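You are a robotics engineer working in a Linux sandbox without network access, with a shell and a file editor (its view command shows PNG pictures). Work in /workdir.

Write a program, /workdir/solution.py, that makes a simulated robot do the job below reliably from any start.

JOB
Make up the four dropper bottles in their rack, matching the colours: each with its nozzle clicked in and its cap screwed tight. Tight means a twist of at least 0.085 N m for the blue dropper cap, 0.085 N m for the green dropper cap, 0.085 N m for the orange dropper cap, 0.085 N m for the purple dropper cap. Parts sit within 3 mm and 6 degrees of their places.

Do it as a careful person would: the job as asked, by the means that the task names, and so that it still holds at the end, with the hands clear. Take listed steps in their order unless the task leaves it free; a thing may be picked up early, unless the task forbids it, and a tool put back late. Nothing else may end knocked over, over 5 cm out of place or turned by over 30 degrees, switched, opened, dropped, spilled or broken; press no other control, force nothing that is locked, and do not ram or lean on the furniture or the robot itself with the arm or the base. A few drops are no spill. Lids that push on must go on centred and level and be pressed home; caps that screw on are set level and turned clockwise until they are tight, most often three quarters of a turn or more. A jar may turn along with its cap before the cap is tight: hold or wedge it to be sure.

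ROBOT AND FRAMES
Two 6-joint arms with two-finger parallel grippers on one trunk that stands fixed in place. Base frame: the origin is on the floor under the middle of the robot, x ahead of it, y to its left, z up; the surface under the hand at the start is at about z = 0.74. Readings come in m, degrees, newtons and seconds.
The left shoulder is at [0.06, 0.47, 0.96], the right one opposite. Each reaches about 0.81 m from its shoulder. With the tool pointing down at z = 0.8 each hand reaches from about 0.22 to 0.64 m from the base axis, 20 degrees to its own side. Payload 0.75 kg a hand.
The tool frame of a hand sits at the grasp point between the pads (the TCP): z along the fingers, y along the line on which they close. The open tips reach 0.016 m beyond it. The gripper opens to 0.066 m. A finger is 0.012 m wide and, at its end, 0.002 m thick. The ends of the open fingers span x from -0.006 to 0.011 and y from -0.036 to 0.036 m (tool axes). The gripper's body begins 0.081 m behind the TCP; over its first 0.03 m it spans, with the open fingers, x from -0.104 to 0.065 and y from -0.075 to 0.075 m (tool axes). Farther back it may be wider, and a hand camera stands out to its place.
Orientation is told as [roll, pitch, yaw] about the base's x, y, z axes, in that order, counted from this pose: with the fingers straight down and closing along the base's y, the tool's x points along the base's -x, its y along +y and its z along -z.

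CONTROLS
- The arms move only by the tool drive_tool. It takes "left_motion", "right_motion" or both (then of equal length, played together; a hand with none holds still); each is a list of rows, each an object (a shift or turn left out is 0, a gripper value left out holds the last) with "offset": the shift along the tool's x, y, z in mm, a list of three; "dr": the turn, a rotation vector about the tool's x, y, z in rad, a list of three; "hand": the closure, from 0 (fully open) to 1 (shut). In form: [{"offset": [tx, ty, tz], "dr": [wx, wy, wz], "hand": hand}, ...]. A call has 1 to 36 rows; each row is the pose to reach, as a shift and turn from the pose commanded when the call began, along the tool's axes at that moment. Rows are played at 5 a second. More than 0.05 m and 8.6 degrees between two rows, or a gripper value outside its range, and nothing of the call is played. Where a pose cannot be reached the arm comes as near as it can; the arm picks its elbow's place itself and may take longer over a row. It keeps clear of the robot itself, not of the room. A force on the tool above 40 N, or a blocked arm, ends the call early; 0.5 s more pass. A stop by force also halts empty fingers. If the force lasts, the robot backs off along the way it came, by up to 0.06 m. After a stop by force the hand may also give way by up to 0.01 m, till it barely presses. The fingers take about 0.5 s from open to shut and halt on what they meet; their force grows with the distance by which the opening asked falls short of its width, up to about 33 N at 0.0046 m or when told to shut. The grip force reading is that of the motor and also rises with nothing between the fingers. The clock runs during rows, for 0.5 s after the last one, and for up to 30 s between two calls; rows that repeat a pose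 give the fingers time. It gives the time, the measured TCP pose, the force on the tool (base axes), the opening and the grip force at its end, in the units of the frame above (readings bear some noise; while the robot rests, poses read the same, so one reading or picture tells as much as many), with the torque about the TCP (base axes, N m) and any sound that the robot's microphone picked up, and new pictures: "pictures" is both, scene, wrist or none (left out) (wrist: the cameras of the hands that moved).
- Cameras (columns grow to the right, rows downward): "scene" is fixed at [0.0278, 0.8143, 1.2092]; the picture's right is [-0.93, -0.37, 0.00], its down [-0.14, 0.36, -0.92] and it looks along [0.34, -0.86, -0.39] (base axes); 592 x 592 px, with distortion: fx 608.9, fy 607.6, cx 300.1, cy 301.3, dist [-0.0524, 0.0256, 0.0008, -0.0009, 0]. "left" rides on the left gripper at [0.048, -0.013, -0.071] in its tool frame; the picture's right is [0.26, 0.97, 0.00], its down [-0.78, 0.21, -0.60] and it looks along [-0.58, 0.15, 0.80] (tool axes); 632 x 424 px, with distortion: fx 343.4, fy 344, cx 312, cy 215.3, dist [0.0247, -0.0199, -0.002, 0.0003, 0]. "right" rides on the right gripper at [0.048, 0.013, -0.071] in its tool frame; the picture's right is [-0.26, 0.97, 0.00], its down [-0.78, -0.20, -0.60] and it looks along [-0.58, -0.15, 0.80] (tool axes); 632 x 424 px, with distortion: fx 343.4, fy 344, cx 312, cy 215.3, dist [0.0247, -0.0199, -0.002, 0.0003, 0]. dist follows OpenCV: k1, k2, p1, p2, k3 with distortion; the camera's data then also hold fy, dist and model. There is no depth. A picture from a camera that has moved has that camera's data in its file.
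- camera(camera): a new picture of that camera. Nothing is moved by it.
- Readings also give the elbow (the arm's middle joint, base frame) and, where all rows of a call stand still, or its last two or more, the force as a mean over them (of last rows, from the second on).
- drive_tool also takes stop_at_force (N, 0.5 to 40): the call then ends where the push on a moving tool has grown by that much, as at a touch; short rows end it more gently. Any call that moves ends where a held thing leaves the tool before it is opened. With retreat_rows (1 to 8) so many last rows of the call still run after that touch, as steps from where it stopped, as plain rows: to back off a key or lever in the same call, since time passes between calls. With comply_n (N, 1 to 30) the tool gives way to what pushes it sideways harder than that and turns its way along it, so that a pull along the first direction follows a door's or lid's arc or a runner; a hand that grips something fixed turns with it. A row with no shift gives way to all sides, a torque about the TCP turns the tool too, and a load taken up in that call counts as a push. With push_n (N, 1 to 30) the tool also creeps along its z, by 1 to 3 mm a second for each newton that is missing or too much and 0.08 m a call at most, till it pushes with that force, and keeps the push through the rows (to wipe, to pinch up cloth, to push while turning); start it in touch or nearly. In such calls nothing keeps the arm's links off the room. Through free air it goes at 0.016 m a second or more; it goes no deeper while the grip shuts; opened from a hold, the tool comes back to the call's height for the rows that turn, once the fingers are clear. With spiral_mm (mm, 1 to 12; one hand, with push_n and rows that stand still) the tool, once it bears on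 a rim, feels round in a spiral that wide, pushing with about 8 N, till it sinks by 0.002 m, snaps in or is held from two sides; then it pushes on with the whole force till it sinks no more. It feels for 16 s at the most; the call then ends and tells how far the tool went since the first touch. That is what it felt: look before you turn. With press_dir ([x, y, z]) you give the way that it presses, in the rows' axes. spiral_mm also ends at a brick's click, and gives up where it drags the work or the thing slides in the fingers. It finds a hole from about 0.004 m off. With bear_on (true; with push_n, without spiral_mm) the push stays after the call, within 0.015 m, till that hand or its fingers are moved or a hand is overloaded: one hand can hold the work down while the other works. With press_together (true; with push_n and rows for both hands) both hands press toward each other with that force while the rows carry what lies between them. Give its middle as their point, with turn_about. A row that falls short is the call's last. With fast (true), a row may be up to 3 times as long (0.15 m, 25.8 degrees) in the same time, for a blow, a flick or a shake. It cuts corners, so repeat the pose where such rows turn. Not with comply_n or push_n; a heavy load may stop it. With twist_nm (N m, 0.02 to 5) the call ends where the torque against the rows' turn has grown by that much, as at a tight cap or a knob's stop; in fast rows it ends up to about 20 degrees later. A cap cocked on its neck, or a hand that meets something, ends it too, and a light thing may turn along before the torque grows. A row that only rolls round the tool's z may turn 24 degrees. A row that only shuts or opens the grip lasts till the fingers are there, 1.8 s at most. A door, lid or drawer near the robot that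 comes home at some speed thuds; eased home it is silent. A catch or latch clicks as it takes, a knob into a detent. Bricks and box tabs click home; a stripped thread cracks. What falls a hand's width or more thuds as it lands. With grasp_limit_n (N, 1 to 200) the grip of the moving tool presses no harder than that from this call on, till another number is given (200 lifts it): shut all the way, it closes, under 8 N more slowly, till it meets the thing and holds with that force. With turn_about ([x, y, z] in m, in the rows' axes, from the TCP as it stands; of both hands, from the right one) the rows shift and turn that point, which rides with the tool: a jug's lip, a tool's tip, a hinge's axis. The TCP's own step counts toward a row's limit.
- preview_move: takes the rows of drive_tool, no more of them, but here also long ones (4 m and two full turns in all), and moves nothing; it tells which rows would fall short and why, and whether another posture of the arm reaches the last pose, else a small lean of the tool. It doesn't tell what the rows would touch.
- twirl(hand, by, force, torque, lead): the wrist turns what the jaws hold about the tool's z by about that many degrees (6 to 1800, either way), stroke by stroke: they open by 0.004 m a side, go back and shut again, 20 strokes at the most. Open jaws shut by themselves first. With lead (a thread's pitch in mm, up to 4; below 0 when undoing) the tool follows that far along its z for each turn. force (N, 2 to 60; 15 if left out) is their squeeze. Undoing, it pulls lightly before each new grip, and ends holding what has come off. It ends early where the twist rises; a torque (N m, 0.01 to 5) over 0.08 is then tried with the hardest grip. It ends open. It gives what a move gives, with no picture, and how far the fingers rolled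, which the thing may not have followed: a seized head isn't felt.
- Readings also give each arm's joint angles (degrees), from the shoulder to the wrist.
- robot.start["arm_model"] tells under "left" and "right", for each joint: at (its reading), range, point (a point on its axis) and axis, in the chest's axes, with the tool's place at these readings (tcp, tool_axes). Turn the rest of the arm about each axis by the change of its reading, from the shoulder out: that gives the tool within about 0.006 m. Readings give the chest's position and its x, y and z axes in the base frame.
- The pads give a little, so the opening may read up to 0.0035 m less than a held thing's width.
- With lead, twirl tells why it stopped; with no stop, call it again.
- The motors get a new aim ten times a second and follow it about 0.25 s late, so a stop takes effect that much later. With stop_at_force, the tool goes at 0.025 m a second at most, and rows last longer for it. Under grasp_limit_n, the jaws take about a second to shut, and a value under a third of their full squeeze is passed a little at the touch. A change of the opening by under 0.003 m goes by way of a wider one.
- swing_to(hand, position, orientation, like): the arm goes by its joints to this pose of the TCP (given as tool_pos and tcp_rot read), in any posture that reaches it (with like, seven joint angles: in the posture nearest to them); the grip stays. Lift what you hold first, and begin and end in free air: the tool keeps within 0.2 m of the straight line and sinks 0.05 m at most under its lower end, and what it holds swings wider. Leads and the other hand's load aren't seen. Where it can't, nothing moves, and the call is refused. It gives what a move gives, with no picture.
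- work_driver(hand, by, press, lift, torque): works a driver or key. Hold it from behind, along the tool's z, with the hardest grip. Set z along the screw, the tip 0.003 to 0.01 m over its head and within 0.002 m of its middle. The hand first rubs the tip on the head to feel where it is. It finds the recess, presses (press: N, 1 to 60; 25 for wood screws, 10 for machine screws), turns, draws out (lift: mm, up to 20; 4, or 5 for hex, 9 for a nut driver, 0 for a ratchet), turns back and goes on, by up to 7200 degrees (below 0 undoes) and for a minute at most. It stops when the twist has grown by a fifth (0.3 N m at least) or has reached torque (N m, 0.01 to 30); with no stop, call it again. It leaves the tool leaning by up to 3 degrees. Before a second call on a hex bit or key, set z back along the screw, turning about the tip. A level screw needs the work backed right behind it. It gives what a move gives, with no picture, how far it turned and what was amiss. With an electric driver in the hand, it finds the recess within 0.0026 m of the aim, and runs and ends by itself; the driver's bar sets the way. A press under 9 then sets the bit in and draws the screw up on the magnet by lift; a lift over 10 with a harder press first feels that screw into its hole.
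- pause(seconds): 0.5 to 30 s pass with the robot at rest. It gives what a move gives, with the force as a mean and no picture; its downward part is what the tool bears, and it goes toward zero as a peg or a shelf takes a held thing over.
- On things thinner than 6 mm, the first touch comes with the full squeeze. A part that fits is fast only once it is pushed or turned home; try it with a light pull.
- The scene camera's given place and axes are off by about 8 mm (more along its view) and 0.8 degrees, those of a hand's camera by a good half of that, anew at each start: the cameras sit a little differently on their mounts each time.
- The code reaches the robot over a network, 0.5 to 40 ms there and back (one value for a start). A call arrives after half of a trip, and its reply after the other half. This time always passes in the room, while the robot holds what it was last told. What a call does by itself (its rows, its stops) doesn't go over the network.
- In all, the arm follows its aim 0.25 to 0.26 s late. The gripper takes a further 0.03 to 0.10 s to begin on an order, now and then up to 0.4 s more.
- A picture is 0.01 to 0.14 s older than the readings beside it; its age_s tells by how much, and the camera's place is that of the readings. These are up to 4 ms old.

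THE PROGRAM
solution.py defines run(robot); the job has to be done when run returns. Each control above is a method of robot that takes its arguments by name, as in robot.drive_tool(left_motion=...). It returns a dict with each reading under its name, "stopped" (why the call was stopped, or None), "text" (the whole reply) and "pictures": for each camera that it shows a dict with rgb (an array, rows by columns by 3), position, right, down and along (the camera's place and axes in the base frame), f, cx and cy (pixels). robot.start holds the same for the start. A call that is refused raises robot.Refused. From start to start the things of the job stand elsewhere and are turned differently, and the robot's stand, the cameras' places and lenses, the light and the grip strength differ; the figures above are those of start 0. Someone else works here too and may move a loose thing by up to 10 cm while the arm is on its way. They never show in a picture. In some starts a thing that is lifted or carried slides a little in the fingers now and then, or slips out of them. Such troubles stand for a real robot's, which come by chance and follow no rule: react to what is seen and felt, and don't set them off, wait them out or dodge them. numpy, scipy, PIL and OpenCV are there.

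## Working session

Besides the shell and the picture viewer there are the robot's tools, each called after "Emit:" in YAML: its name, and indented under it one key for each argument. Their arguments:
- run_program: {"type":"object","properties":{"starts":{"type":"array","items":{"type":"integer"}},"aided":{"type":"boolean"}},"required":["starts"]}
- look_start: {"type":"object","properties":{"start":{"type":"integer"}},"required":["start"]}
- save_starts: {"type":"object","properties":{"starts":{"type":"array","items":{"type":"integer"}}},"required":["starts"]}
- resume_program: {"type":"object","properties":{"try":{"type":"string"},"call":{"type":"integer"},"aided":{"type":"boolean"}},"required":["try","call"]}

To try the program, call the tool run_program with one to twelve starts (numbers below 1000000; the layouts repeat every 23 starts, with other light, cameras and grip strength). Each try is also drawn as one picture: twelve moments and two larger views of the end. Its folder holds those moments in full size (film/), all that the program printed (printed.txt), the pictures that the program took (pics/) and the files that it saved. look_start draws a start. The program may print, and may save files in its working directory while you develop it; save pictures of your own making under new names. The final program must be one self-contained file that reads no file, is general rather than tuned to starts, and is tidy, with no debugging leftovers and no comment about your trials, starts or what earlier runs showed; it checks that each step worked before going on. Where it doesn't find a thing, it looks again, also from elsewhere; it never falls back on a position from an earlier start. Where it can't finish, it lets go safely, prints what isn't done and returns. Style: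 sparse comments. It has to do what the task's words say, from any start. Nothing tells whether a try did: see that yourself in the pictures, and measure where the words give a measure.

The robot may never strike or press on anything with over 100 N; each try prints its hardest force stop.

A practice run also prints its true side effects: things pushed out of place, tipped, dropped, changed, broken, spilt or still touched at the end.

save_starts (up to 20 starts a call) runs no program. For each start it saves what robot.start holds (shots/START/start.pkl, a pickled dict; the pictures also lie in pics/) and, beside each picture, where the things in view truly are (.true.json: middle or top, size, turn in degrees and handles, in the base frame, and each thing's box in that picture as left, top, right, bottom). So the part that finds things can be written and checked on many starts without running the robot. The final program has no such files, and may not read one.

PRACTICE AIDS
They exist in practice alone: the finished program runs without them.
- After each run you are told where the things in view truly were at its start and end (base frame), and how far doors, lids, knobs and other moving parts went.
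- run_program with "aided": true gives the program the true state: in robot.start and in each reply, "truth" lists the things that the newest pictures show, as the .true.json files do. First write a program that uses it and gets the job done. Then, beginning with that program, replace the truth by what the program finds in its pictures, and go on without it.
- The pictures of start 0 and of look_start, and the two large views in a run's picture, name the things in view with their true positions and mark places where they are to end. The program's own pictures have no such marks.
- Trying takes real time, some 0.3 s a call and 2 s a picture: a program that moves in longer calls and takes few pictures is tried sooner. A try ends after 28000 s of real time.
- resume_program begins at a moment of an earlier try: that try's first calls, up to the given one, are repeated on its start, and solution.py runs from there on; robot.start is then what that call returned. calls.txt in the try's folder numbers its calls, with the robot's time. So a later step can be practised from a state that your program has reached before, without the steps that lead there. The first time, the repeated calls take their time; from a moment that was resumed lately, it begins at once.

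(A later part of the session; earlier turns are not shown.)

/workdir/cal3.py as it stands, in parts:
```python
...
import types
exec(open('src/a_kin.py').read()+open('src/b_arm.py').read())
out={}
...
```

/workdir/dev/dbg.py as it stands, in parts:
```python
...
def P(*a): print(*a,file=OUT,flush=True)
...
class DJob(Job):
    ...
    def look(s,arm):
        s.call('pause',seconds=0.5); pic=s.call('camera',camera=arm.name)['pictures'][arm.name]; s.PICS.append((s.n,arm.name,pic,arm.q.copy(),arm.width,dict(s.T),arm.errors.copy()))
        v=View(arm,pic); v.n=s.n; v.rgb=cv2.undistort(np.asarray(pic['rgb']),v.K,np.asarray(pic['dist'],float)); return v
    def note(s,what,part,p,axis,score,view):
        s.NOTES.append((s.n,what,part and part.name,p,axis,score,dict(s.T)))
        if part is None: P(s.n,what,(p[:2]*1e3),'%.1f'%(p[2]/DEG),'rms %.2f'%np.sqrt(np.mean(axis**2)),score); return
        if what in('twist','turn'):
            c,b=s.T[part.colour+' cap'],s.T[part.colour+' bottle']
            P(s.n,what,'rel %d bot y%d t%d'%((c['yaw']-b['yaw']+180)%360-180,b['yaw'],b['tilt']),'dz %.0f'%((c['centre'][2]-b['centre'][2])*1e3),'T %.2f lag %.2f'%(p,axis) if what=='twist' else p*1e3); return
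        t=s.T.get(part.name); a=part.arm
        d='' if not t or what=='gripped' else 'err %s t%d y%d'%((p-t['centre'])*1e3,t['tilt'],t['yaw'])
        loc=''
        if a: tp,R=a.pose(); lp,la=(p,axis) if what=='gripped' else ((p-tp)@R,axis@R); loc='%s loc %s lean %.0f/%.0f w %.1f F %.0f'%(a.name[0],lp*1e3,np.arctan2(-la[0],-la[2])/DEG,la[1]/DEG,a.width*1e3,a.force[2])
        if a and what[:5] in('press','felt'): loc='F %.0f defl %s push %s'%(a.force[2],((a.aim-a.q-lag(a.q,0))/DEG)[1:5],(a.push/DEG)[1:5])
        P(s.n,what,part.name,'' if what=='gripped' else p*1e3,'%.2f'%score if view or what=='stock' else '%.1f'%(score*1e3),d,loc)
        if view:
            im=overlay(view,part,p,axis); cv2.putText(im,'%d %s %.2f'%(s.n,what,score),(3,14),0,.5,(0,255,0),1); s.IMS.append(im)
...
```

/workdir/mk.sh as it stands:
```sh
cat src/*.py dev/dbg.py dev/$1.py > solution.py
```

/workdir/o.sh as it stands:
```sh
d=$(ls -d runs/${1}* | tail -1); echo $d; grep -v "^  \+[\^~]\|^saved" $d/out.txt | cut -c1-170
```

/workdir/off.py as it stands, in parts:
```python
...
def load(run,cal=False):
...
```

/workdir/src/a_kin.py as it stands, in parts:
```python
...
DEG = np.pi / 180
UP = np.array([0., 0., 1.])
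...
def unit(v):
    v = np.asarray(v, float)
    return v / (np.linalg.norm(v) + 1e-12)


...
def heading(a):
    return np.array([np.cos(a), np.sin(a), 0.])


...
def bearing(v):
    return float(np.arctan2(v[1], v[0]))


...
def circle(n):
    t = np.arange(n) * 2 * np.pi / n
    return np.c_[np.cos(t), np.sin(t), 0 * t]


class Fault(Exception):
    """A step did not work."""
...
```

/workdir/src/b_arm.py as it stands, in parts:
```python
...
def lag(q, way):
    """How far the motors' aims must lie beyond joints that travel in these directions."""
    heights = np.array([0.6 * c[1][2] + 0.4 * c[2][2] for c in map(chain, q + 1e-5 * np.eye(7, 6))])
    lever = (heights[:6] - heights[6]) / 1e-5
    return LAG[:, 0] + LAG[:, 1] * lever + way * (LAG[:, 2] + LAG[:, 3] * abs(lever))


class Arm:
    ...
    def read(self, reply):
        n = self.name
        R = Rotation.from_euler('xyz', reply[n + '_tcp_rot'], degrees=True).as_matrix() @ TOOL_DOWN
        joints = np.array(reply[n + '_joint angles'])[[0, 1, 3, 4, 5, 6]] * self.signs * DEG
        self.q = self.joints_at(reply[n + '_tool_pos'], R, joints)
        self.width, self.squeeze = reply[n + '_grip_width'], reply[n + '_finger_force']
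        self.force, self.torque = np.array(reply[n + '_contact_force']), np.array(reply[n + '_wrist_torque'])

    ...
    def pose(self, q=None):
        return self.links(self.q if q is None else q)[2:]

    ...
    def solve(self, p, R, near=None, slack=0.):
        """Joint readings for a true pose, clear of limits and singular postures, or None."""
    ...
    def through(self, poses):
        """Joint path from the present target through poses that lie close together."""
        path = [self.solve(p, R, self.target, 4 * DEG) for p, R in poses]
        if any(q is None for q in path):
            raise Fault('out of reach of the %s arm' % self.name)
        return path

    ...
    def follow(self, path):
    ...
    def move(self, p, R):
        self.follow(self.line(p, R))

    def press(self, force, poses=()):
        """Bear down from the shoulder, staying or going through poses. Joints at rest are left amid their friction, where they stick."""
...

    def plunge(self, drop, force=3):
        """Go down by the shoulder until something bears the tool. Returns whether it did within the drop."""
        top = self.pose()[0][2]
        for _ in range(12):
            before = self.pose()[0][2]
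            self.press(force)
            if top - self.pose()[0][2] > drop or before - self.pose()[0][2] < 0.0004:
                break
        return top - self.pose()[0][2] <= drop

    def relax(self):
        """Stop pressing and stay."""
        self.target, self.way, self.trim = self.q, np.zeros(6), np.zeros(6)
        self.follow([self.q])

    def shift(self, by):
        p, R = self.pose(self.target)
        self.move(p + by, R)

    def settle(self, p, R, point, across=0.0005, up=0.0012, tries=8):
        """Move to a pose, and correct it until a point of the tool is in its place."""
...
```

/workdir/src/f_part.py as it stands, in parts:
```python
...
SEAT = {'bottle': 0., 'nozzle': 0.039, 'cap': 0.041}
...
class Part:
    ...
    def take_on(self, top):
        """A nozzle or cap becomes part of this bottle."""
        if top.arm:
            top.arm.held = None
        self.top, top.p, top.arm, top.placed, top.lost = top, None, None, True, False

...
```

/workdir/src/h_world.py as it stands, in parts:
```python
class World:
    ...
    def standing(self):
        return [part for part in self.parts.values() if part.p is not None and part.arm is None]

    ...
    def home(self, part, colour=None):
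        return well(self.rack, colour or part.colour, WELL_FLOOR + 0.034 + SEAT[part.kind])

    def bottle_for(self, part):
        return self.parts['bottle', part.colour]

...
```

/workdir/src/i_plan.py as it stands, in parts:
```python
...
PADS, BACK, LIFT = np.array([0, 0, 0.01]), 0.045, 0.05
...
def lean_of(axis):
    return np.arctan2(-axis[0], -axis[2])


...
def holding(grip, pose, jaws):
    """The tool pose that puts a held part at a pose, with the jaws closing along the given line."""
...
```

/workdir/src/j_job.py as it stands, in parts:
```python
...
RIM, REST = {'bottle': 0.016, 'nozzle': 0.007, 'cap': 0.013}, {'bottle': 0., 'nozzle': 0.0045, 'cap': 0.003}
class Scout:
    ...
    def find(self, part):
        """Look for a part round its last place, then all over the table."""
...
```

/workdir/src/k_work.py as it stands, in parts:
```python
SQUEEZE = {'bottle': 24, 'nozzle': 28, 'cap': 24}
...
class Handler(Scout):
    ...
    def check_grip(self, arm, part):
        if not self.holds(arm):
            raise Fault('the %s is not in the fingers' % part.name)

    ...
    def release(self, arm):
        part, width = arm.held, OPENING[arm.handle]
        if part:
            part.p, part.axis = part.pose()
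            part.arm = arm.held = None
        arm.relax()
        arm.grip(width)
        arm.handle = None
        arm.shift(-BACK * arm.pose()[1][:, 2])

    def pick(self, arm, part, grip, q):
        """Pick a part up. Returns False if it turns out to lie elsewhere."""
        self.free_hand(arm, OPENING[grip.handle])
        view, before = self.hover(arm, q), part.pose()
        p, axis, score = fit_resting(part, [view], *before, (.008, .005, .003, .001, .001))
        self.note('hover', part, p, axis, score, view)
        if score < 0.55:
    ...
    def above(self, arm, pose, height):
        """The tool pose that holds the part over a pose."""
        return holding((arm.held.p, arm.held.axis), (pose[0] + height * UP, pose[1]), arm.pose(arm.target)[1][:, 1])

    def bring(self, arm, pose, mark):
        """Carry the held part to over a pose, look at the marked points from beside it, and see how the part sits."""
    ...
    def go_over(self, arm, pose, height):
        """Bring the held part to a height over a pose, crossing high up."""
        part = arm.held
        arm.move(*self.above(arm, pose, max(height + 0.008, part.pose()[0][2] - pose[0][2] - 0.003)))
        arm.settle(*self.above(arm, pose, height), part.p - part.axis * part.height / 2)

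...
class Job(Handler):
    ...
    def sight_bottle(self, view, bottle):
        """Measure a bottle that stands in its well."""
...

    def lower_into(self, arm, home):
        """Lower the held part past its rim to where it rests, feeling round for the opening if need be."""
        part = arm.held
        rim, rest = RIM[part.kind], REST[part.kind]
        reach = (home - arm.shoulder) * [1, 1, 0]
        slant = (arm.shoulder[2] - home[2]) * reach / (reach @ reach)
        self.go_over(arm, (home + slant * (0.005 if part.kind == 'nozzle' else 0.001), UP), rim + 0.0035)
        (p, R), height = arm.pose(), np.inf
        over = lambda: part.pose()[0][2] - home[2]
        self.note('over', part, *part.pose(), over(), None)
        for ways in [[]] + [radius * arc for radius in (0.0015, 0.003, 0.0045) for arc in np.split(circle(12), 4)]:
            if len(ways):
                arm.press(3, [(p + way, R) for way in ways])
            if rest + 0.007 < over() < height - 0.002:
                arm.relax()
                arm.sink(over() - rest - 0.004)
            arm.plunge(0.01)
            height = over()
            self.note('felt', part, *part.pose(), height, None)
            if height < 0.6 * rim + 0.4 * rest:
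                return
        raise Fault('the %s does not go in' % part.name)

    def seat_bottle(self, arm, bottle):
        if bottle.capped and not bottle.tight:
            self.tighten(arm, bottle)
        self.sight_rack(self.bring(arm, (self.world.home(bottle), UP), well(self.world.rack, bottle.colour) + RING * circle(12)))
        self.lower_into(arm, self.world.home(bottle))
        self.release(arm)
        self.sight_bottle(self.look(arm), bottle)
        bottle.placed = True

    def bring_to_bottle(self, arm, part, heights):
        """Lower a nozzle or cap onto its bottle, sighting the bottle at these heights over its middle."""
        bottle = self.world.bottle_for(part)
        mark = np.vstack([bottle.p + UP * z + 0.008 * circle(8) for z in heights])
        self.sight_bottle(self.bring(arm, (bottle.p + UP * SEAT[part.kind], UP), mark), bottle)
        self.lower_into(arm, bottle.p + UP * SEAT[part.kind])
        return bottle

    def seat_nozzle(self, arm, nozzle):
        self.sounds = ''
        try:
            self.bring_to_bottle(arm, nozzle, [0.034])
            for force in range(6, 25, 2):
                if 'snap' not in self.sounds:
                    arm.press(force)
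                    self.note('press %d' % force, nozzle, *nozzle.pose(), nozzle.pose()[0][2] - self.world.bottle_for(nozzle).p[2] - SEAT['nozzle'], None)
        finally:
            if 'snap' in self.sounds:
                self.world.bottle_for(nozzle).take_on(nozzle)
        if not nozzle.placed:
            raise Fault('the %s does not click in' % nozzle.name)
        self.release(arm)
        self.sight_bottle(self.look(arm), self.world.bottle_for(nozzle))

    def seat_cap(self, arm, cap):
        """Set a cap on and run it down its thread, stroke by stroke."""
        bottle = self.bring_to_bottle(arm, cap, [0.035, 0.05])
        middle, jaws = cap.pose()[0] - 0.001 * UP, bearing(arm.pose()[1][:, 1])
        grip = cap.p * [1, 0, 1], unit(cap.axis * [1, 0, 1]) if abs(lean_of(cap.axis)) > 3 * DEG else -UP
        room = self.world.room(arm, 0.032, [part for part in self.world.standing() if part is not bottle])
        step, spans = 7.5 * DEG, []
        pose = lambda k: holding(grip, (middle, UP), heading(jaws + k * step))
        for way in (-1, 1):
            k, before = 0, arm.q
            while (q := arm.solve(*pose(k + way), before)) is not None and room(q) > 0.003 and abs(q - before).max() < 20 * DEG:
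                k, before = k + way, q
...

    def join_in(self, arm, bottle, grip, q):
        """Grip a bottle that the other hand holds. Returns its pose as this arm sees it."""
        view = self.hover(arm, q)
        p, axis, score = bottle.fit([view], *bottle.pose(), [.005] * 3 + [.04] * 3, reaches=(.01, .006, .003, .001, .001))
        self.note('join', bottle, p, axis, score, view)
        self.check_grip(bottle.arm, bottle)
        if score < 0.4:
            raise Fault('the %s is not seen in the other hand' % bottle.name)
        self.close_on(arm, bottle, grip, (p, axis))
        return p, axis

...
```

```bash
cd /workdir; ls runs/026_start4/film; cat dev/h2.py | head -30; sh o.sh 025 | head -24; python - <<'EOF'
import cv2,glob,numpy as np
f=sorted(glob.glob('runs/026_start4/film/*'))
print(cv2.imread(f[-1]).shape)
EOF
```

```text
00_302s.png
01_302s.png
02_319s.png
03_319s.png
04_319s.png
05_336s.png
06_336s.png
07_354s.png
08_354s.png
09_354s.png
10_358s.png
11_358s.png
def screw(s,arm,part):
    cap,bot=part.name,part.colour+' bottle'; last=[None,0.]
    def log(w):
        c,b=s.T[cap],s.T[bot]; rel=c['yaw']-b['yaw']
        if last[0] is not None: last[1]+=(rel-last[0]+180)%360-180
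        last[0]=rel; p,R=arm.pose()
        P(s.n,w,'rel %d cap y%d t%d bot y%d t%d'%(last[1],c['yaw'],c['tilt'],b['yaw'],b['tilt']),'z %.0f'%(c['centre'][2]*1e3),'est',(part.pose()[0]-mid)*1e3,'F %.0f Tz %.2f lag %.2f w %.1f'%(arm.force[2],arm.torque[2],(arm.aim[5]-arm.q[5])/DEG,arm.width*1e3))
    mid=part.pose()[0]; R=arm.pose()[1]; lean=np.arctan2(-part.axis[0],-part.axis[2]); local=(part.p*[1,0,1],np.array([-np.sin(lean),0,-np.cos(lean)]))
    if abs(lean)<4*DEG: local=(local[0],-UP)
    jaws=bearing(R[:,1]); log('on')
    pose=lambda a: holding(local,(mid,UP),heading(a))
    def reach(a,step):
        q=arm.solve(*pose(a),arm.q,4*DEG); gap=s.world.room(arm,0.032,[p for p in s.world.parts.values() if p.colour==part.colour])
        for k in range(40):
            n=arm.solve(*pose(a+step),q)
            if n is None or gap(n)<0.003 or abs(n-q).max()>20*DEG: break
            a,q=a+step,n
        return a
    lo,hi=reach(jaws,-7.5*DEG),reach(jaws,7.5*DEG); P('range',(lo-jaws)/DEG,(hi-jaws)/DEG,'lean',lean/DEG)
    a=jaws; turned=0
    def back():
        nonlocal a
        arm.relax(); arm.grip(0.032); path=[]
        for x in np.linspace(a,hi,int((hi-a)/(7*DEG))+2): path.append(arm.solve(*pose(x),path[-1] if path else arm.q,4*DEG))
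        arm.follow(path); a=hi; arm.settle(*pose(a),local[0]); arm.grip(0,200); log('regrip')
    def turn(by,force):
        nonlocal a,turned
        if a-by<lo-1e-6: back()
        arm.press(force,[pose(x) for x in np.linspace(a,a-by,int(by/(7.6*DEG))+2)[1:]]); a-=by; turned+=by; log('F%d turn %d'%(force,turned/DEG))
    while turned<640*DEG: turn(30*DEG if turned<360*DEG or abs(lean)>.1 else 30*DEG,5)
runs/025_start4
349 hover green cap [365.   81.2 758.2] 0.78 err [-0.   0.2  0.2] t0 y152 
361 gripped green cap  0.0  l loc [-0.  -0.   3.9] lean 0/0 w 20.8 F -0
365 held green cap [460.7  57.2 856. ] 0.46 err [ 1.7  1.2 -0. ] t1 y161 l loc [-0.3 -0.4  3.5] lean 0/1 w 20.8 F -1
365 home green nozzle [465.4  79.7 819.1] 0.77 err [0.4 1.7 0.1] t3 y76 
365 home green bottle [464.9  80.1 780. ] 0.65 err [-0.1  2.1 -0. ] t0 y8 
375 over green cap [465.5  78.8 841.5] 20.4 err [ 1.5  1.8 -0.5] t0 y161 l loc [-0.3 -0.1  3.8] lean 0/1 w 20.8 F -5
384 felt green cap [465.5  79.3 823.4] 2.4 err [ 1.5  2.3 -0.6] t1 y161 F 5 defl [ 1.1  0.5 -0.4 -0.5] push [ 0.4  0.2 -0.  -0. ]
384 on rel 0 cap y161 t1 bot y8 t1 z 824 est [0. 0. 0.] F 5 Tz -0.03 lag 0.11 w 20.8
range -165.0 164.99999999999994 lean 0.374830144897136
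385 F5 turn 29 rel -27 cap y132 t1 bot y6 t1 z 824 est [ 0.8 -0.8 -0.4] F 7 Tz 0.01 lag 0.22 w 20.6
386 F5 turn 59 rel -55 cap y102 t1 bot y4 t1 z 823 est [-0.  -1.3 -0.7] F 11 Tz 0.07 lag 0.32 w 20.6
387 F5 turn 90 rel -83 cap y72 t1 bot y2 t1 z 823 est [-1.  -0.5 -1.2] F 8 Tz 0.02 lag 0.07 w 20.6
388 F5 turn 119 rel -111 cap y42 t1 bot y0 t1 z 823 est [-1.1  0.1 -1.4] F 6 Tz 0.00 lag -0.03 w 20.6
389 F5 turn 149 rel -140 cap y12 t1 bot y-1 t1 z 823 est [-0.6  0.5 -1.3] F 8 Tz 0.02 lag 0.15 w 20.6
402 regrip rel -140 cap y12 t1 bot y-1 t1 z 823 est [-0.  -0.1 -1.7] F 2 Tz -0.05 lag 0.03 w 20.8
403 F5 turn 179 rel -167 cap y-18 t1 bot y-4 t1 z 823 est [ 0.1  0.2 -2.4] F 9 Tz 0.01 lag -0.01 w 20.8
404 F5 turn 209 rel -195 cap y-48 t1 bot y-6 t1 z 822 est [ 0.5 -0.2 -2.8] F 10 Tz 0.01 lag 0.34 w 20.8
405 F5 turn 239 rel -224 cap y-78 t1 bot y-7 t1 z 822 est [ 0.2  0.  -3.3] F 10 Tz 0.02 lag 0.04 w 20.8
406 F5 turn 270 rel -252 cap y-108 t1 bot y-9 t1 z 822 est [ 0.1  0.2 -3.5] F 10 Tz 0.04 lag -0.09 w 20.8
407 F5 turn 300 rel -281 cap y-138 t1 bot y-10 t1 z 821 est [ 1.1 -0.5 -3.7] F 12 Tz 0.00 lag 0.06 w 20.8
408 F5 turn 330 rel -308 cap y-167 t1 bot y-12 t1 z 821 est [ 0.4 -0.2 -4. ] F 12 Tz 0.04 lag 0.30 w 20.8
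409 F5 turn 360 rel -337 cap y162 t1 bot y-14 t1 z 821 est [-0.2  0.6 -4.2] F 11 Tz 0.02 lag 0.20 w 20.8
410 F5 turn 390 rel -365 cap y133 t1 bot y-15 t1 z 821 est [-0.2  0.7 -4.4] F 10 Tz 0.03 lag 0.36 w 20.8
(400, 640, 3)
```

View /workdir/runs/026_start4/film.png

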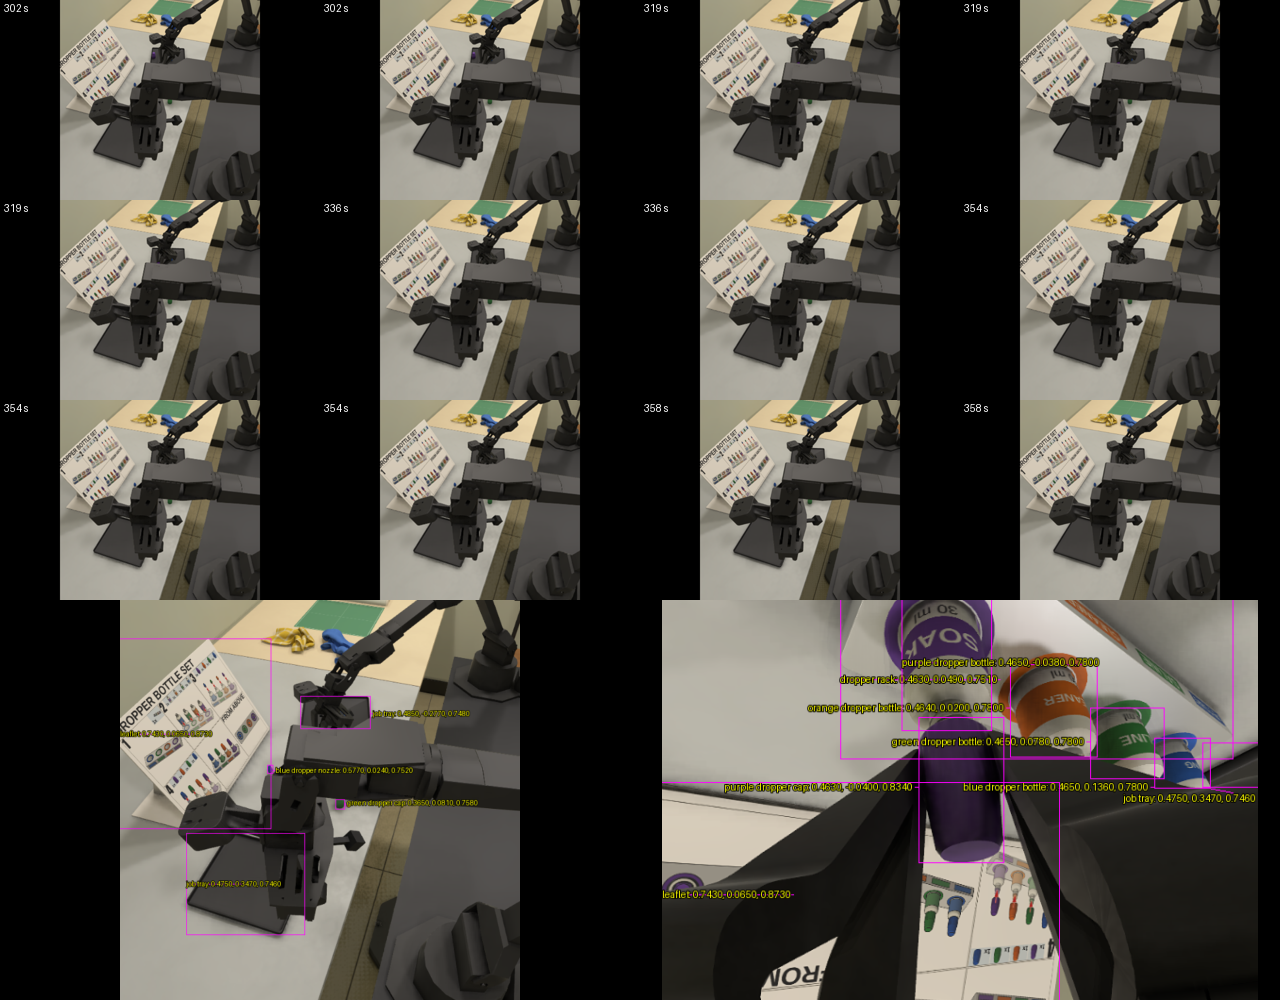

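```bash
cd /workdir; python - <<'EOF'
import pickle,numpy as np
D=pickle.load(open('runs/026_start4/data.pkl','rb'))
for n,what,name,p,axis,score,T in D['notes']:
    print(n,what,[(k[7:],T[k]['centre'],T[k]['tilt'],T[k]['yaw']) for k in('purple cap','purple bottle','purple nozzle') if k in T])
for i,l in enumerate(D['log'][20:32]):
    r=l[2]; print(343+20+i,l[0],r['right_tool_pos'],r['right_contact_force'],r.get('heard'))
EOF
python - <<'EOF'
import re
s=open('/workdir/old/v2/k_work.py').read() if __import__('os').path.exists('/workdir/old/v2/k_work.py') else ''
i=s.find('def lower_into'); print(s[i:i+1500])
EOF
```

```text
347 hover [('cap', [0.568, -0.248, 0.762], 0, -69.0), ('bottle', [0.464, -0.038, 0.78], 0, 41.0), ('nozzle', [0.464, -0.038, 0.819], 1, -128.0)]
352 gripped [('cap', [0.568, -0.248, 0.762], 1, -69.0), ('bottle', [0.464, -0.038, 0.78], 0, 41.0), ('nozzle', [0.464, -0.038, 0.819], 1, -128.0)]
357 held [('cap', [0.457, -0.016, 0.86], 1, -46.0), ('bottle', [0.464, -0.038, 0.78], 0, 41.0), ('nozzle', [0.464, -0.038, 0.819], 1, -128.0)]
357 home [('cap', [0.457, -0.016, 0.86], 1, -46.0), ('bottle', [0.464, -0.038, 0.78], 0, 41.0), ('nozzle', [0.464, -0.038, 0.819], 1, -128.0)]
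363 over [('cap', [0.463, -0.039, 0.838], 1, -46.0), ('bottle', [0.464, -0.038, 0.78], 0, 41.0), ('nozzle', [0.464, -0.038, 0.819], 1, -128.0)]
370 felt [('cap', [0.465, -0.038, 0.834], 1, -46.0), ('bottle', [0.465, -0.037, 0.78], 3, 41.0), ('nozzle', [0.467, -0.036, 0.819], 3, -128.0)]
372 felt [('cap', [0.463, -0.039, 0.833], 1, -46.0), ('bottle', [0.464, -0.038, 0.78], 0, 41.0), ('nozzle', [0.464, -0.038, 0.819], 1, -128.0)]
374 felt [('cap', [0.463, -0.039, 0.833], 1, -46.0), ('bottle', [0.464, -0.038, 0.78], 0, 41.0), ('nozzle', [0.464, -0.038, 0.819], 1, -128.0)]
376 felt [('cap', [0.462, -0.04, 0.834], 1, -46.0), ('bottle', [0.464, -0.038, 0.78], 1, 41.0), ('nozzle', [0.463, -0.038, 0.819], 0, -128.0)]
378 felt [('cap', [0.464, -0.038, 0.834], 1, -46.0), ('bottle', [0.465, -0.037, 0.78], 2, 41.0), ('nozzle', [0.466, -0.036, 0.819], 3, -128.0)]
380 felt [('cap', [0.465, -0.038, 0.834], 1, -46.0), ('bottle', [0.465, -0.037, 0.78], 2, 41.0), ('nozzle', [0.466, -0.036, 0.819], 3, -128.0)]
382 felt [('cap', [0.462, -0.039, 0.834], 0, -46.0), ('bottle', [0.464, -0.038, 0.78], 1, 41.0), ('nozzle', [0.463, -0.037, 0.819], 1, -128.0)]
384 felt [('cap', [0.461, -0.041, 0.834], 1, -46.0), ('bottle', [0.463, -0.038, 0.78], 2, 41.0), ('nozzle', [0.463, -0.039, 0.819], 1, -128.0)]
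386 felt [('cap', [0.464, -0.039, 0.834], 1, -46.0), ('bottle', [0.465, -0.038, 0.78], 2, 41.0), ('nozzle', [0.466, -0.037, 0.819], 3, -128.0)]
388 felt [('cap', [0.466, -0.037, 0.834], 1, -46.0), ('bottle', [0.466, -0.037, 0.781], 3, 41.0), ('nozzle', [0.468, -0.035, 0.819], 5, -128.0)]
390 felt [('cap', [0.461, -0.039, 0.834], 1, -46.0), ('bottle', [0.463, -0.037, 0.78], 1, 41.0), ('nozzle', [0.463, -0.037, 0.819], 1, -128.0)]
392 felt [('cap', [0.461, -0.041, 0.834], 1, -46.0), ('bottle', [0.464, -0.039, 0.78], 2, 41.0), ('nozzle', [0.463, -0.039, 0.819], 1, -128.0)]
394 felt [('cap', [0.463, -0.04, 0.834], 1, -45.0), ('bottle', [0.465, -0.038, 0.78], 1, 41.0), ('nozzle', [0.465, -0.038, 0.819], 2, -128.0)]
363 drive_tool [0.4618, -0.0462, 0.8386] [8.4, 10.2, -4.5] None
364 drive_tool [0.4618, -0.0455, 0.839] [4.3, 4.6, -1.3] None
365 drive_tool [0.4613, -0.0466, 0.8355] [2.3, 1.8, 3.8] None
366 drive_tool [0.4618, -0.0459, 0.8346] [1.3, 1.5, 6.6] None
367 drive_tool [0.4626, -0.0452, 0.8346] [-0.4, -1.9, 7.0] None
368 drive_tool [0.4633, -0.0447, 0.8344] [0.4, 1.6, 8.8] None
369 drive_tool [0.4632, -0.0444, 0.8344] [6.7, 7.5, -1.2] None
370 drive_tool [0.4637, -0.0446, 0.8343] [-2.3, -2.7, 6.4] None
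371 drive_tool [0.4623, -0.0457, 0.8343] [-2.5, -1.7, 8.1] None
372 drive_tool [0.462, -0.0461, 0.8347] [-8.7, -10.0, 4.8] None
373 drive_tool [0.4618, -0.0462, 0.8345] [11.5, 11.9, -1.8] None
374 drive_tool [0.4618, -0.0463, 0.8345] [-4.8, -7.0, 5.2] None
def lower_into(self, arm, home, rim, rest):
        """Lower the held part past a rim to where it rests (both as heights over its home), feeling round for the opening."""
        part = arm.held
        over = lambda: part.pose()[0][2] - home[2]
        arc = (arm.shoulder[2] - home[2]) * unit((home - arm.shoulder) * [1, 1, 0]) / norm((home - arm.shoulder)[:2])
        self.go_over(arm, (home + arc * (0.005 if part.kind == 'nozzle' else 0.001), UP), rim + 0.0035)
        self.note('over', part, *part.pose(), over(), None)
        (p, R), touch = arm.pose(), np.inf
        for ways in [[]] + [radius * arc for radius in (0.0015, 0.003, 0.0045) for arc in np.split(circle(12), 4)]:
            if len(ways):
                arm.press(3, [(p + way, R) for way in ways])
            if over() < touch - 0.002 and over() > rest + 0.007:
                arm.relax()
                arm.sink(over() - rest - 0.004)
            arm.plunge(0.01)
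            self.note('felt', part, *part.pose(), over(), None)
            touch = over()
            if touch < 0.6 * rim + 0.4 * rest:
                return
        raise Fault('the %s does not go in' % part.name)

    def seat_bottle(self, arm, part):
        view = self.bring(arm, self.place_of(part), well(self.world.rack, part.colour) + RING * circle(12))
        self.lower_into(arm, np.r_[self.sight_well(view, part.colour)[:2], HOME['bottle']], RACK_TOP - WELL_FLOOR, 0)
        self.let_go(arm)
        self.sight_home(self.look(arm), part)

 
```

```bash
cd /workdir; ls runs | tail -32 | tr '\n' ' '; cat > t37.py <<'EOF'
from off import *
for run in sorted(glob.glob('runs/02[0-6]*'))+sorted(glob.glob('runs/01[6-9]*')):
    try: D=pickle.load(open(run+'/data.pkl','rb'))
    except Exception: continue
    out=[]
    for a,name in enumerate(('left','right')):
        R={1:[],-1:[]}
        for what,kw,r,pre,q in D['log']:
            if what=='swing_to' and kw['hand']==name:
                aim,q0,way=pre[a][:3]
                if abs(q[a][1]-q0[1])>2*DEG: R[int(way[1])].append((aim-q[a]-lag(q[a],way))[1]/DEG)
        out+=['%s dn %.2f±%.2f up %.2f±%.2f n%d'%(name[0],np.mean(R[1] or [9]),np.std(R[1] or [9]),np.mean(R[-1] or [9]),np.std(R[-1] or [9]),len(R[1]))]
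    print(run[5:],*out)
EOF
python t37.py
```

```text
005_start0 005_start22 005_start4 006_start4 007_start4 008_start4 009_start4 010_start4 011_start4 012_start4 013_start4 014_start4 015_start4 016_start4 017_start22 018_start12 018_start17 018_start20 018_start3 018_start6 019_start4 020_start22 020_start4 021_start4 022_start4 023_start4 024_start1 024_start13 024_start18 024_start9 025_start4 026_start4 020_start22 l dn 0.03±0.10 up -0.00±0.10 n11 r dn -0.05±0.13 up 0.08±0.11 n10
020_start4 l dn 0.04±0.10 up -0.07±0.10 n21 r dn 0.05±0.21 up 0.03±0.09 n10
022_start4 l dn 0.01±0.10 up 0.03±0.11 n17 r dn 0.01±0.13 up 0.08±0.11 n3
023_start4 l dn -0.02±0.10 up 0.04±0.10 n7 r dn 0.11±0.03 up 0.11±0.03 n3
024_start1 l dn -0.03±0.08 up 0.05±0.07 n15 r dn -0.01±0.10 up -0.01±0.07 n15
024_start13 l dn 0.01±0.14 up 0.01±0.15 n20 r dn -0.07±0.13 up 0.03±0.10 n15
024_start18 l dn -0.03±0.10 up 0.04±0.11 n17 r dn -0.04±0.23 up 0.10±0.07 n17
024_start9 l dn 0.04±0.13 up -0.02±0.11 n18 r dn -0.04±0.11 up 0.07±0.11 n17
025_start4 l dn -0.04±0.02 up -0.01±0.11 n3 r dn -0.01±0.06 up 0.18±0.03 n3
026_start4 l dn 9.00±0.00 up 9.00±0.00 n0 r dn 0.02±0.09 up 0.19±0.02 n2
017_start22 l dn -19.31±12.37 up 18.31±9.47 n10 r dn -12.55±7.68 up 12.88±4.97 n10
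018_start12 l dn -13.52±7.67 up 19.62±11.44 n14 r dn -14.75±6.40 up 17.79±9.80 n9
018_start17 l dn -15.12±8.63 up 20.02±8.84 n12 r dn -13.55±6.47 up 16.23±6.46 n11
018_start20 l dn -17.64±10.29 up 16.11±8.37 n12 r dn -18.31±8.69 up 17.00±12.53 n10
018_start3 l dn -12.97±8.27 up 17.35±9.48 n12 r dn -12.77±7.29 up 16.94±9.43 n10
018_start6 l dn -17.37±9.97 up 23.59±11.96 n11 r dn -16.30±10.04 up 16.19±6.74 n9
019_start4 l dn -22.75±0.00 up 20.44±0.92 n1 r dn -22.25±17.40 up 22.42±1.02 n2
```

```bash
cd /workdir; sh o.sh 022 | grep -v "rack\|hover\|home" | grep "nozzle\|snap" | cut -c1-150 | tail -48
```

```text
245 gripped green nozzle  0.0  l loc [ 3.5 -0.  16.2] lean 12/-0 w 9.9 F 4
248 held green nozzle [455.2  67.3 855.1] 0.64 err [ 1.2  1.3 -1.9] t0 y75 l loc [ 2.  -1.2 15.4] lean 10/-0 w 9.9 F -1
263 sunk green nozzle [465.3  77.  822.5] 1.5 err [ 1.3  1.  -2.5] t1 y75 l loc [ 1.9 -0.2 15.5] lean 10/-0 w 9.9 F 8
264 press 4 green nozzle [465.1  78.3 822. ] 1.0 err [ 1.1  1.3 -2. ] t2 y75 l loc [ 1.9 -0.2 15.5] lean 10/-0 w 9.9 F 8
265 press 8 green nozzle [463.5  79.9 820.3] -0.8 err [ 1.5  0.9 -2.7] t2 y75 l loc [ 1.9 -0.2 15.5] lean 10/-0 w 9.9 F 12
   ! 266 drive_tool None snap
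266 press 12 green nozzle [461.8  81.5 816.7] -4.4 err [ 0.8  1.5 -2.3] t1 y76 l loc [ 1.9 -0.2 15.5] lean 10/-0 w 9.9 F 14
280 gripped orange nozzle  0.0  l loc [ 3.4 -0.  16.8] lean 24/0 w 10.2 F 4
284 held orange nozzle [463.9  20.8 856.6] 0.83 err [0.9 1.8 0.6] t7 y143 l loc [ 2.9 -0.3 14.3] lean 16/-2 w 10.2 F 1
297 sunk orange nozzle [465.5  20.8 823.8] 2.3 err [ 1.5  1.8 -0.2] t1 y143 l loc [ 3.  -0.2 14.6] lean 16/-2 w 10.2 F 10
298 press 4 orange nozzle [465.3  22.  822.7] 1.2 err [ 1.3  2.  -0.3] t0 y142 l loc [ 3.  -0.2 14.6] lean 16/-2 w 10.2 F 10
299 press 8 orange nozzle [464.8  24.2 821.4] -0.1 err [ 0.8  2.2 -0.6] t0 y142 l loc [ 3.  -0.2 14.6] lean 16/-2 w 10.2 F 14
   ! 300 drive_tool None snap
300 press 12 orange nozzle [463.5  26.4 817.8] -3.7 err [ 0.5  2.4 -1.2] t3 y142 l loc [ 3.  -0.2 14.6] lean 16/-2 w 10.2 F 17
316 gripped purple nozzle  0.0  r loc [ 1.6  0.  15.6] lean 24/-0 w 9.7 F 3
320 held purple nozzle [466.1 -36.6 852.7] 0.67 err [ 1.1  4.4 -1.3] t0 y-128 r loc [ 2.2  0.  16.7] lean 22/1 w 9.6 F 2
335 sunk purple nozzle [466.9 -34.3 822.8] 1.1 err [ 1.9  4.7 -1.2] t1 y-128 r loc [ 1.5  0.1 17. ] lean 22/1 w 9.7 F 9
336 press 4 purple nozzle [465.8 -35.1 822.1] 0.4 err [ 1.8  4.9 -1.9] t2 y-128 r loc [ 1.5  0.1 17. ] lean 22/1 w 9.7 F 9
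337 press 8 purple nozzle [464.6 -36.4 820.6] -1.0 err [ 1.6  4.6 -2.4] t1 y-128 r loc [ 1.5  0.1 17. ] lean 22/1 w 9.7 F 12
   ! 338 drive_tool None snap
338 press 12 purple nozzle [462.1 -38.8 816.5] -5.1 err [ 2.1  4.2 -2.5] t4 y-127 r loc [ 1.5  0.1 17. ] lean 22/1 w 10.1 F 15
358 gripped blue nozzle  0.0  l loc [ 5.6  0.  17. ] lean 36/-0 w 12.2 F -2
364 held blue nozzle [456.  120.7 853.8] 0.73 err [ 3.   0.7 -2.2] t2 y-104 l loc [ 5.4 -0.9 16.3] lean 36/-1 w 11.5 F 2
378 sunk blue nozzle [462.7 136.3 822.5] 1.1 err [ 3.7  1.3 -2.5] t1 y-104 l loc [ 5.2 -0.6 16.7] lean 37/-1 w 11.5 F 10
379 press 4 blue nozzle [461.6 137.1 822.1] 0.7 err [ 3.6  1.1 -2.9] t1 y-104 l loc [ 5.2 -0.6 16.7] lean 37/-1 w 11.5 F 9
380 press 8 blue nozzle [460.2 137.6 822.1] 0.7 err [ 3.2  0.6 -2.9] t2 y-103 l loc [ 5.2 -0.6 16.7] lean 37/-1 w 11.5 F 13
381 press 12 blue nozzle [458.7 139.4 821.2] -0.2 err [ 3.7  1.4 -2.8] t3 y-101 l loc [ 5.2 -0.6 16.7] lean 37/-1 w 11.5 F 15
382 press 16 blue nozzle [457.1 142.  820.6] -0.7 err [ 3.1  1.  -3.4] t4 y-99 l loc [ 5.2 -0.6 16.7] lean 37/-1 w 11.5 F 20
383 press 20 blue nozzle [453.6 143.9 819. ] -2.4 err [ 3.6  0.9 -3. ] t6 y-97 l loc [ 5.2 -0.6 16.7] lean 37/-1 w 11.5 F 26
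   ! 384 drive_tool None snap
384 press 24 blue nozzle [447.5 146.6 814.1] -7.3 err [ 2.5  0.6 -3.9] t24 y-98 l loc [ 5.2 -0.6 16.7] lean 37/-1 w 9.8 F 24
  File "solution.py", line 1326, in seat_nozzle
<run_path>.Fault: the blue nozzle is not where it was
```

```bash
cd /workdir; python - <<'EOF'
s=open('src/k_work.py').read()
a=s.index("    def lower_into(self"); b=s.index("    def seat_bottle")
s=s[:a]+'''    def lower_into(self, arm, home, below, seats=lambda: True):
        """Touch down with the held part, each time where the opening most likely is, until it gets below a height and seats."""
        part = arm.held
        rim, rest = RIM[part.kind], REST[part.kind]
        reach = (home - arm.shoulder) * [1, 1, 0]
        slant = (arm.shoulder[2] - home[2]) * reach / (reach @ reach)
        spots = 0.0005 * np.mgrid[-9:10, -9:10, :1].reshape(3, -1).T
        near = lambda offsets, scale: 1 / (1 + ((offsets / scale) ** 2).sum(-1) ** 2)
        over = lambda: part.pose()[0][2] - home[2]
        odds = near(spots, 0.0015)
        for _ in range(18):
            aim = spots[np.argmax(near(spots[:, None] - spots, 0.0011) @ odds)]
            self.go_over(arm, (home + aim + slant * 0.004, UP), rim + 0.003)
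            self.check_grip(arm, part)
            p, axis = part.pose()
            landing = (p - axis * part.height / 2 - home - slant * (over() - rim + 0.001)) * [1, 1, 0]
            self.note('over', part, *part.pose(), over(), None)
            if not arm.plunge(over() - rim + 0.004):
                arm.relax()
                if over() > rest + 0.005:
                    arm.move(*self.above(arm, (home + landing, UP), rest + 0.003))
                arm.plunge(0.01)
            height = over()
            self.note('felt', part, *part.pose(), height, None)
            if height < below:
                if seats():
                    return
                below = height - 0.001
            odds *= 1 - 0.9 * near(spots - landing, 0.0011)
        raise Fault('the %s does not go in' % part.name)

'''+s[b:]
s=s.replace("self.lower_into(arm, self.world.home(bottle))","self.lower_into(arm, self.world.home(bottle), 0.007)")
a=s.index("    def bring_to_bottle"); b=s.index("        middle, jaws = cap.pose()")
s=s[:a]+'''    def bring_to_bottle(self, arm, part, heights):
        """Carry a nozzle or cap to its bottle, sighting that at these heights over its middle. Returns the part's home."""
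        bottle = self.world.bottle_for(part)
        mark = np.vstack([bottle.p + UP * z + 0.008 * circle(8) for z in heights])
        self.sight_bottle(self.bring(arm, (bottle.p + UP * SEAT[part.kind], UP), mark), bottle)
        return bottle.p + UP * SEAT[part.kind]

    def seat_nozzle(self, arm, nozzle):
        bottle, self.sounds = self.world.bottle_for(nozzle), ''

        def clicks():
            for force in range(6, min(17 + 4 * nozzle.faults, 25), 2):
                if 'snap' not in self.sounds:
                    arm.press(force)
                    self.note('press %d' % force, nozzle, *nozzle.pose(), nozzle.pose()[0][2] - bottle.p[2] - SEAT['nozzle'], None)
            return 'snap' in self.sounds

        try:
            self.lower_into(arm, self.bring_to_bottle(arm, nozzle, [0.034]), 0.01, clicks)
        finally:
            if 'snap' in self.sounds:
                bottle.take_on(nozzle)
        self.release(arm)
        self.sight_bottle(self.look(arm), bottle)

    def seat_cap(self, arm, cap):
        """Set a cap on and run it down its thread, stroke by stroke."""
        bottle = self.world.bottle_for(cap)
        self.lower_into(arm, self.bring_to_bottle(arm, cap, [0.035, 0.05]), 0.007)
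'''+s[b:]
open('src/k_work.py','w').write(s)
s=open('src/b_arm.py').read()
s=s.replace("def plunge(self, drop, force=3):","def plunge(self, drop, force=3.5):")
open('src/b_arm.py','w').write(s)
s=open('dev/dbg.py').read()
s=s.replace("""        P(s.n,what,part.name,''""","""        if what in('over','felt') and part.kind!='bottle' or what[:5]=='press':
            b=s.T[part.colour+' bottle']; n=s.T[part.colour+(' nozzle' if part.kind=='cap' else ' bottle')]; loc='rel %s bt%d '%((np.array(t['centre'])-n['centre'])[:2]*1e3,b['tilt'])+loc
        P(s.n,what,part.name,''""")
open('dev/dbg.py','w').write(s)
EOF
sh mk.sh g2
```

```text
(no output)
```

Emit:
resume_program:
  try: "022_start4"
  call: 342
  aided: true

```text
start 4: the program ran to its end; ended at 394 s after 72 calls; force stops 0; side effects: none; picture: runs/027_start4/film.png
truly, at the start (base frame, m): dropper rack middle [0.463, 0.049, 0.751], turned -90.0 degrees; blue dropper bottle middle [0.388, 0.194, 0.774], turned -1.0 degrees; green dropper bottle middle [0.545, 0.198, 0.774], turned 35.0 degrees; orange dropper bottle middle [0.446, 0.514, 0.774], turned 62.0 degrees; purple dropper bottle middle [0.307, 0.2, 0.774], turned -166.0 degrees; blue dropper nozzle middle [0.577, 0.024, 0.752], turned -136.0 degrees; blue dropper cap middle [0.462, -0.259, 0.762], turned 116.0 degrees; green dropper nozzle middle [0.34, -0.073, 0.752], turned 56.0 degrees; green dropper cap middle [0.365, 0.081, 0.758], turned 152.0 degrees; orange dropper nozzle middle [0.597, 0.103, 0.752], turned 156.0 degrees; orange dropper cap middle [0.448, -0.116, 0.758], turned -164.0 degrees; purple dropper nozzle middle [0.6, -0.073, 0.752], turned -139.0 degrees; purple dropper cap middle [0.568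, -0.248, 0.762], turned -69.0 degrees; job tray middle [0.475, 0.347, 0.746], turned -90.0 degrees; job tray middle [0.485, -0.277, 0.748], turned -74.0 degrees
truly, at the end (base frame, m): dropper rack middle [0.462, 0.049, 0.751], turned -90.0 degrees; orange dropper bottle middle [0.464, 0.02, 0.78], turned 7.0 degrees; purple dropper bottle middle [0.464, -0.039, 0.78], turned -12.0 degrees; blue dropper nozzle middle [0.577, 0.024, 0.752], turned -136.0 degrees; green dropper cap middle [0.365, 0.081, 0.758], turned 152.0 degrees; orange dropper nozzle middle [0.464, 0.02, 0.819], turned 142.0 degrees; orange dropper cap middle [0.448, -0.116, 0.758], turned -164.0 degrees; purple dropper cap middle [0.464, -0.039, 0.821], turned -136.0 degrees; job tray middle [0.485, -0.277, 0.748], turned -74.0 degrees; leaflet middle [0.743, 0.065, 0.873], turned -89.0 degrees; job tray middle [0.475, 0.347, 0.746], turned -90.0 degrees
```

```bash
cd /workdir; sh o.sh
```

```text
runs/027_start4
347 hover purple cap [ 569.9 -244.1  761.8] 0.89 err [ 1.9  3.9 -0.2] t0 y-69 
352 gripped purple cap  0.0  r loc [-2.  -0.   4.1] lean 24/0 w 20.9 F 2
357 held purple cap [455.8 -12.4 859.3] 0.64 err [-0.2  3.6  0.3] t0 y-45 r loc [-2.   0.6  3.6] lean 24/0 w 20.9 F 4
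357 home purple bottle [463.6 -35.  780.5] 0.74 err [-0.4  3.   0.5] t0 y41 
363 over purple cap [464.  -34.3 838.5] 16.9 err [0.  3.7 0.5] t0 y-46 rel [0. 0.] bt0 r loc [-2.8  0.3  4. ] lean 24/0 w 20.9 F -6
365 felt purple cap [463.9 -34.7 834.2] 12.7 err [0.9 4.3 0.2] t0 y-46 rel [-2. -2.] bt1 F 8 defl [ 1.4  0.2 -0.1  0.3] push [ 0.4  0.3 -0.   0.2]
369 over purple cap [465.4 -34.5 838.5] 17.0 err [0.4 4.5 0.5] t1 y-45 rel [ 1. -1.] bt0 r loc [-2.8  0.3  4. ] lean 24/0 w 20.9 F -6
371 felt purple cap [464.8 -35.4 833.8] 12.3 err [ 0.8  3.6 -0.2] t1 y-45 rel [ 0. -2.] bt0 F 8 defl [ 1.3  0.3 -0.   0.1] push [ 0.4  0.3 -0.   0.2]
381 over purple cap [465.  -34.  836.3] 14.7 err [1.  4.  0.3] t1 y-45 rel [0. 0.] bt0 r loc [-2.8  0.3  4. ] lean 24/0 w 20.9 F 1
387 felt purple cap [462.9 -36.6 824.7] 3.2 err [0.9 4.4 0.7] t3 y-45 rel [0. 0.] bt3 F 8 defl [1.3 0.5 0.1 0.2] push [ 0.4  0.3 -0.   0.2]
388 turn rel -106 bot y31 t3 dz 44 [462.1 -36.6 824.7]
389 turn rel -134 bot y29 t3 dz 44 [461.9 -35.8 824.5]
390 turn rel -162 bot y27 t3 dz 44 [462.1 -35.2 824.1]
396 turn rel 172 bot y23 t2 dz 43 [463.4 -36.2 822.2]
397 turn rel 143 bot y22 t2 dz 43 [462.8 -37.3 822.3]
398 turn rel 116 bot y18 t2 dz 43 [462.7 -36.5 822.1]
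399 turn rel 93 bot y11 t1 dz 43 [464.  -36.1 821.6]
400 turn rel 64 bot y10 t1 dz 42 [463.1 -35.8 821.6]
401 turn rel 35 bot y9 t1 dz 42 [462.2 -35.3 821.4]
407 turn rel 7 bot y7 t3 dz 42 [462.4 -38.4 822.5]
408 turn rel -22 bot y5 t3 dz 42 [462.1 -37.8 822.1]
409 turn rel -47 bot y0 t3 dz 42 [461.5 -36.5 822. ]
410 turn rel -69 bot y-7 t2 dz 41 [463.2 -35.9 821.4]
411 turn rel -97 bot y-9 t1 dz 41 [462.9 -35.5 821. ]
412 turn rel -124 bot y-12 t1 dz 41 [462.8 -35.5 820.5]
, R)
  File "solution.py", line 254, in move
    self.follow(self.line(p, R))
  File "solution.py", line 207, in line
    return self.through((p0 + (p - p0) * k / n, R0 @ rot(turn * k / n)) for k in range(1, n + 1))
  File "solution.py", line 200, in through
    raise Fault('out of reach of the %s arm' % self.name)
<run_path>.Fault: out of reach of the right arm

calls 414 pics 2 clock 394 real 226 cpu 1
```

```bash
cd /workdir; python - <<'EOF'
s=open('src/k_work.py').read()
s=s.replace('''                if over() > rest + 0.005:
                    arm.move(*self.above(arm, (home + landing, UP), rest + 0.003))
''','''                if rim - rest > 0.005:
                    arm.settle(*self.above(arm, (home + landing + slant * 0.003, UP), rest + 0.003), part.p, 0.001, 0.002, 4)
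''')
s=s.replace('''                if seats():
                    return
''','''                if seats():
                    return home + landing
''')
s=s.replace('''        arm.handle = None
        arm.shift(-BACK * arm.pose()[1][:, 2])
''','''        arm.handle = None
        self.back_off(arm)

    def back_off(self, arm):
        try:
            arm.shift(-BACK * arm.pose()[1][:, 2])
        except Fault:
            arm.follow(np.linspace(arm.q, arm.q - [0, 5 * DEG, 0, 0, 0, 0], 5)[1:])
''')
a=s.index("    def seat_cap("); b=s.index("    def join_in")
s=s[:a]+'''    def seat_cap(self, arm, cap):
        """Set a cap on and run it down its thread, stroke by stroke."""
        bottle = self.world.bottle_for(cap)
        middle = self.lower_into(arm, self.bring_to_bottle(arm, cap, [0.035, 0.05]), 0.007)
        middle[2], jaws = cap.pose()[0][2] - 0.001, bearing(arm.pose()[1][:, 1])
        grip = cap.p * [1, 0, 1], unit(cap.axis * [1, 0, 1]) if abs(lean_of(cap.axis)) > 3 * DEG else -UP
        room = self.world.room(arm, 0.032, [part for part in self.world.standing() if part is not bottle])
        step, spans = 7.5 * DEG, []

        def pose(k, back=0.):
            p, R = holding(grip, (middle, UP), heading(jaws + k * step))
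            return p - back * R[:, 2], R

        for way in (-1, 1):
            k, before = 0, arm.q
            while (q := arm.solve(*pose(k + way), before)) is not None and arm.solve(*pose(k + way, BACK), q) is not None:
                if room(q) < 0.003 or abs(q - before).max() > 20 * DEG:
                    break
                k, before = k + way, q
            spans.append(k)
        if spans[1] - spans[0] < 3:
            raise Fault('no room to turn the ' + cap.name)
        bottle.take_on(cap)
        k, turned = 0, 0
        while turned * step < 420 * DEG:
            if k == spans[0]:
                arm.relax()
                arm.grip(0.032)
                arm.follow(arm.through(map(pose, range(k, spans[1] + 1))))
                k = spans[1]
                arm.settle(*pose(k), grip[0], 0.001, 0.0015, 5)
                arm.grip(0, SQUEEZE['cap'])
            self.check_grip(arm, cap)
            stroke = range(k - 1, max(k - 4, spans[0]) - 1, -1)
            arm.press(4, list(map(pose, stroke)))
            k, turned = stroke[-1], turned + len(stroke)
            self.note('turn', cap, arm.pose()[0] + arm.pose()[1] @ grip[0], UP, 0, None)
        self.release(arm)
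        self.sight_bottle(self.look(arm), bottle)

'''+s[b:]
open('src/k_work.py','w').write(s)
EOF
sh mk.sh g2
```

```text
(no output)
```

Emit:
resume_program:
  try: "022_start4"
  call: 342
  aided: true

```text
start 4: the program ran to its end; ended at 436 s after 141 calls; force stops 0; side effects: drop cap purple is still touched; picture: runs/028_start4/film.png
truly, at the start (base frame, m): dropper rack middle [0.463, 0.049, 0.751], turned -90.0 degrees; blue dropper bottle middle [0.388, 0.194, 0.774], turned -1.0 degrees; green dropper bottle middle [0.545, 0.198, 0.774], turned 35.0 degrees; orange dropper bottle middle [0.446, 0.514, 0.774], turned 62.0 degrees; purple dropper bottle middle [0.307, 0.2, 0.774], turned -166.0 degrees; blue dropper nozzle middle [0.577, 0.024, 0.752], turned -136.0 degrees; blue dropper cap middle [0.462, -0.259, 0.762], turned 116.0 degrees; green dropper nozzle middle [0.34, -0.073, 0.752], turned 56.0 degrees; green dropper cap middle [0.365, 0.081, 0.758], turned 152.0 degrees; orange dropper nozzle middle [0.597, 0.103, 0.752], turned 156.0 degrees; orange dropper cap middle [0.448, -0.116, 0.758], turned -164.0 degrees; purple dropper nozzle middle [0.6, -0.073, 0.752], turned -139.0 degrees; purple dropper cap middle [0.568, -0.248, 0.762], turned -69.0 degrees; job tray middle [0.475, 0.347, 0.746], turned -90.0 degrees; job tray middle [0.485, -0.277, 0.748], turned -74.0 degrees
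truly, at the end (base frame, m): dropper rack middle [0.463, 0.049, 0.751], turned -90.0 degrees; blue dropper bottle middle [0.465, 0.136, 0.78], turned -16.0 degrees; green dropper bottle middle [0.465, 0.078, 0.78], turned 8.0 degrees; orange dropper bottle middle [0.464, 0.02, 0.78], turned 8.0 degrees; purple dropper bottle middle [0.462, -0.041, 0.782], turned 33.0 degrees; blue dropper nozzle middle [0.577, 0.024, 0.752], turned -136.0 degrees; green dropper cap middle [0.365, 0.081, 0.758], turned 152.0 degrees; purple dropper nozzle middle [0.458, -0.047, 0.82], turned -135.0 degrees; purple dropper cap middle [0.468, -0.037, 0.837], turned -47.0 degrees; job tray middle [0.485, -0.277, 0.748], turned -74.0 degrees; leaflet middle [0.743, 0.065, 0.873], turned -89.0 degrees; job tray middle [0.475, 0.347, 0.746], turned -90.0 degrees
```

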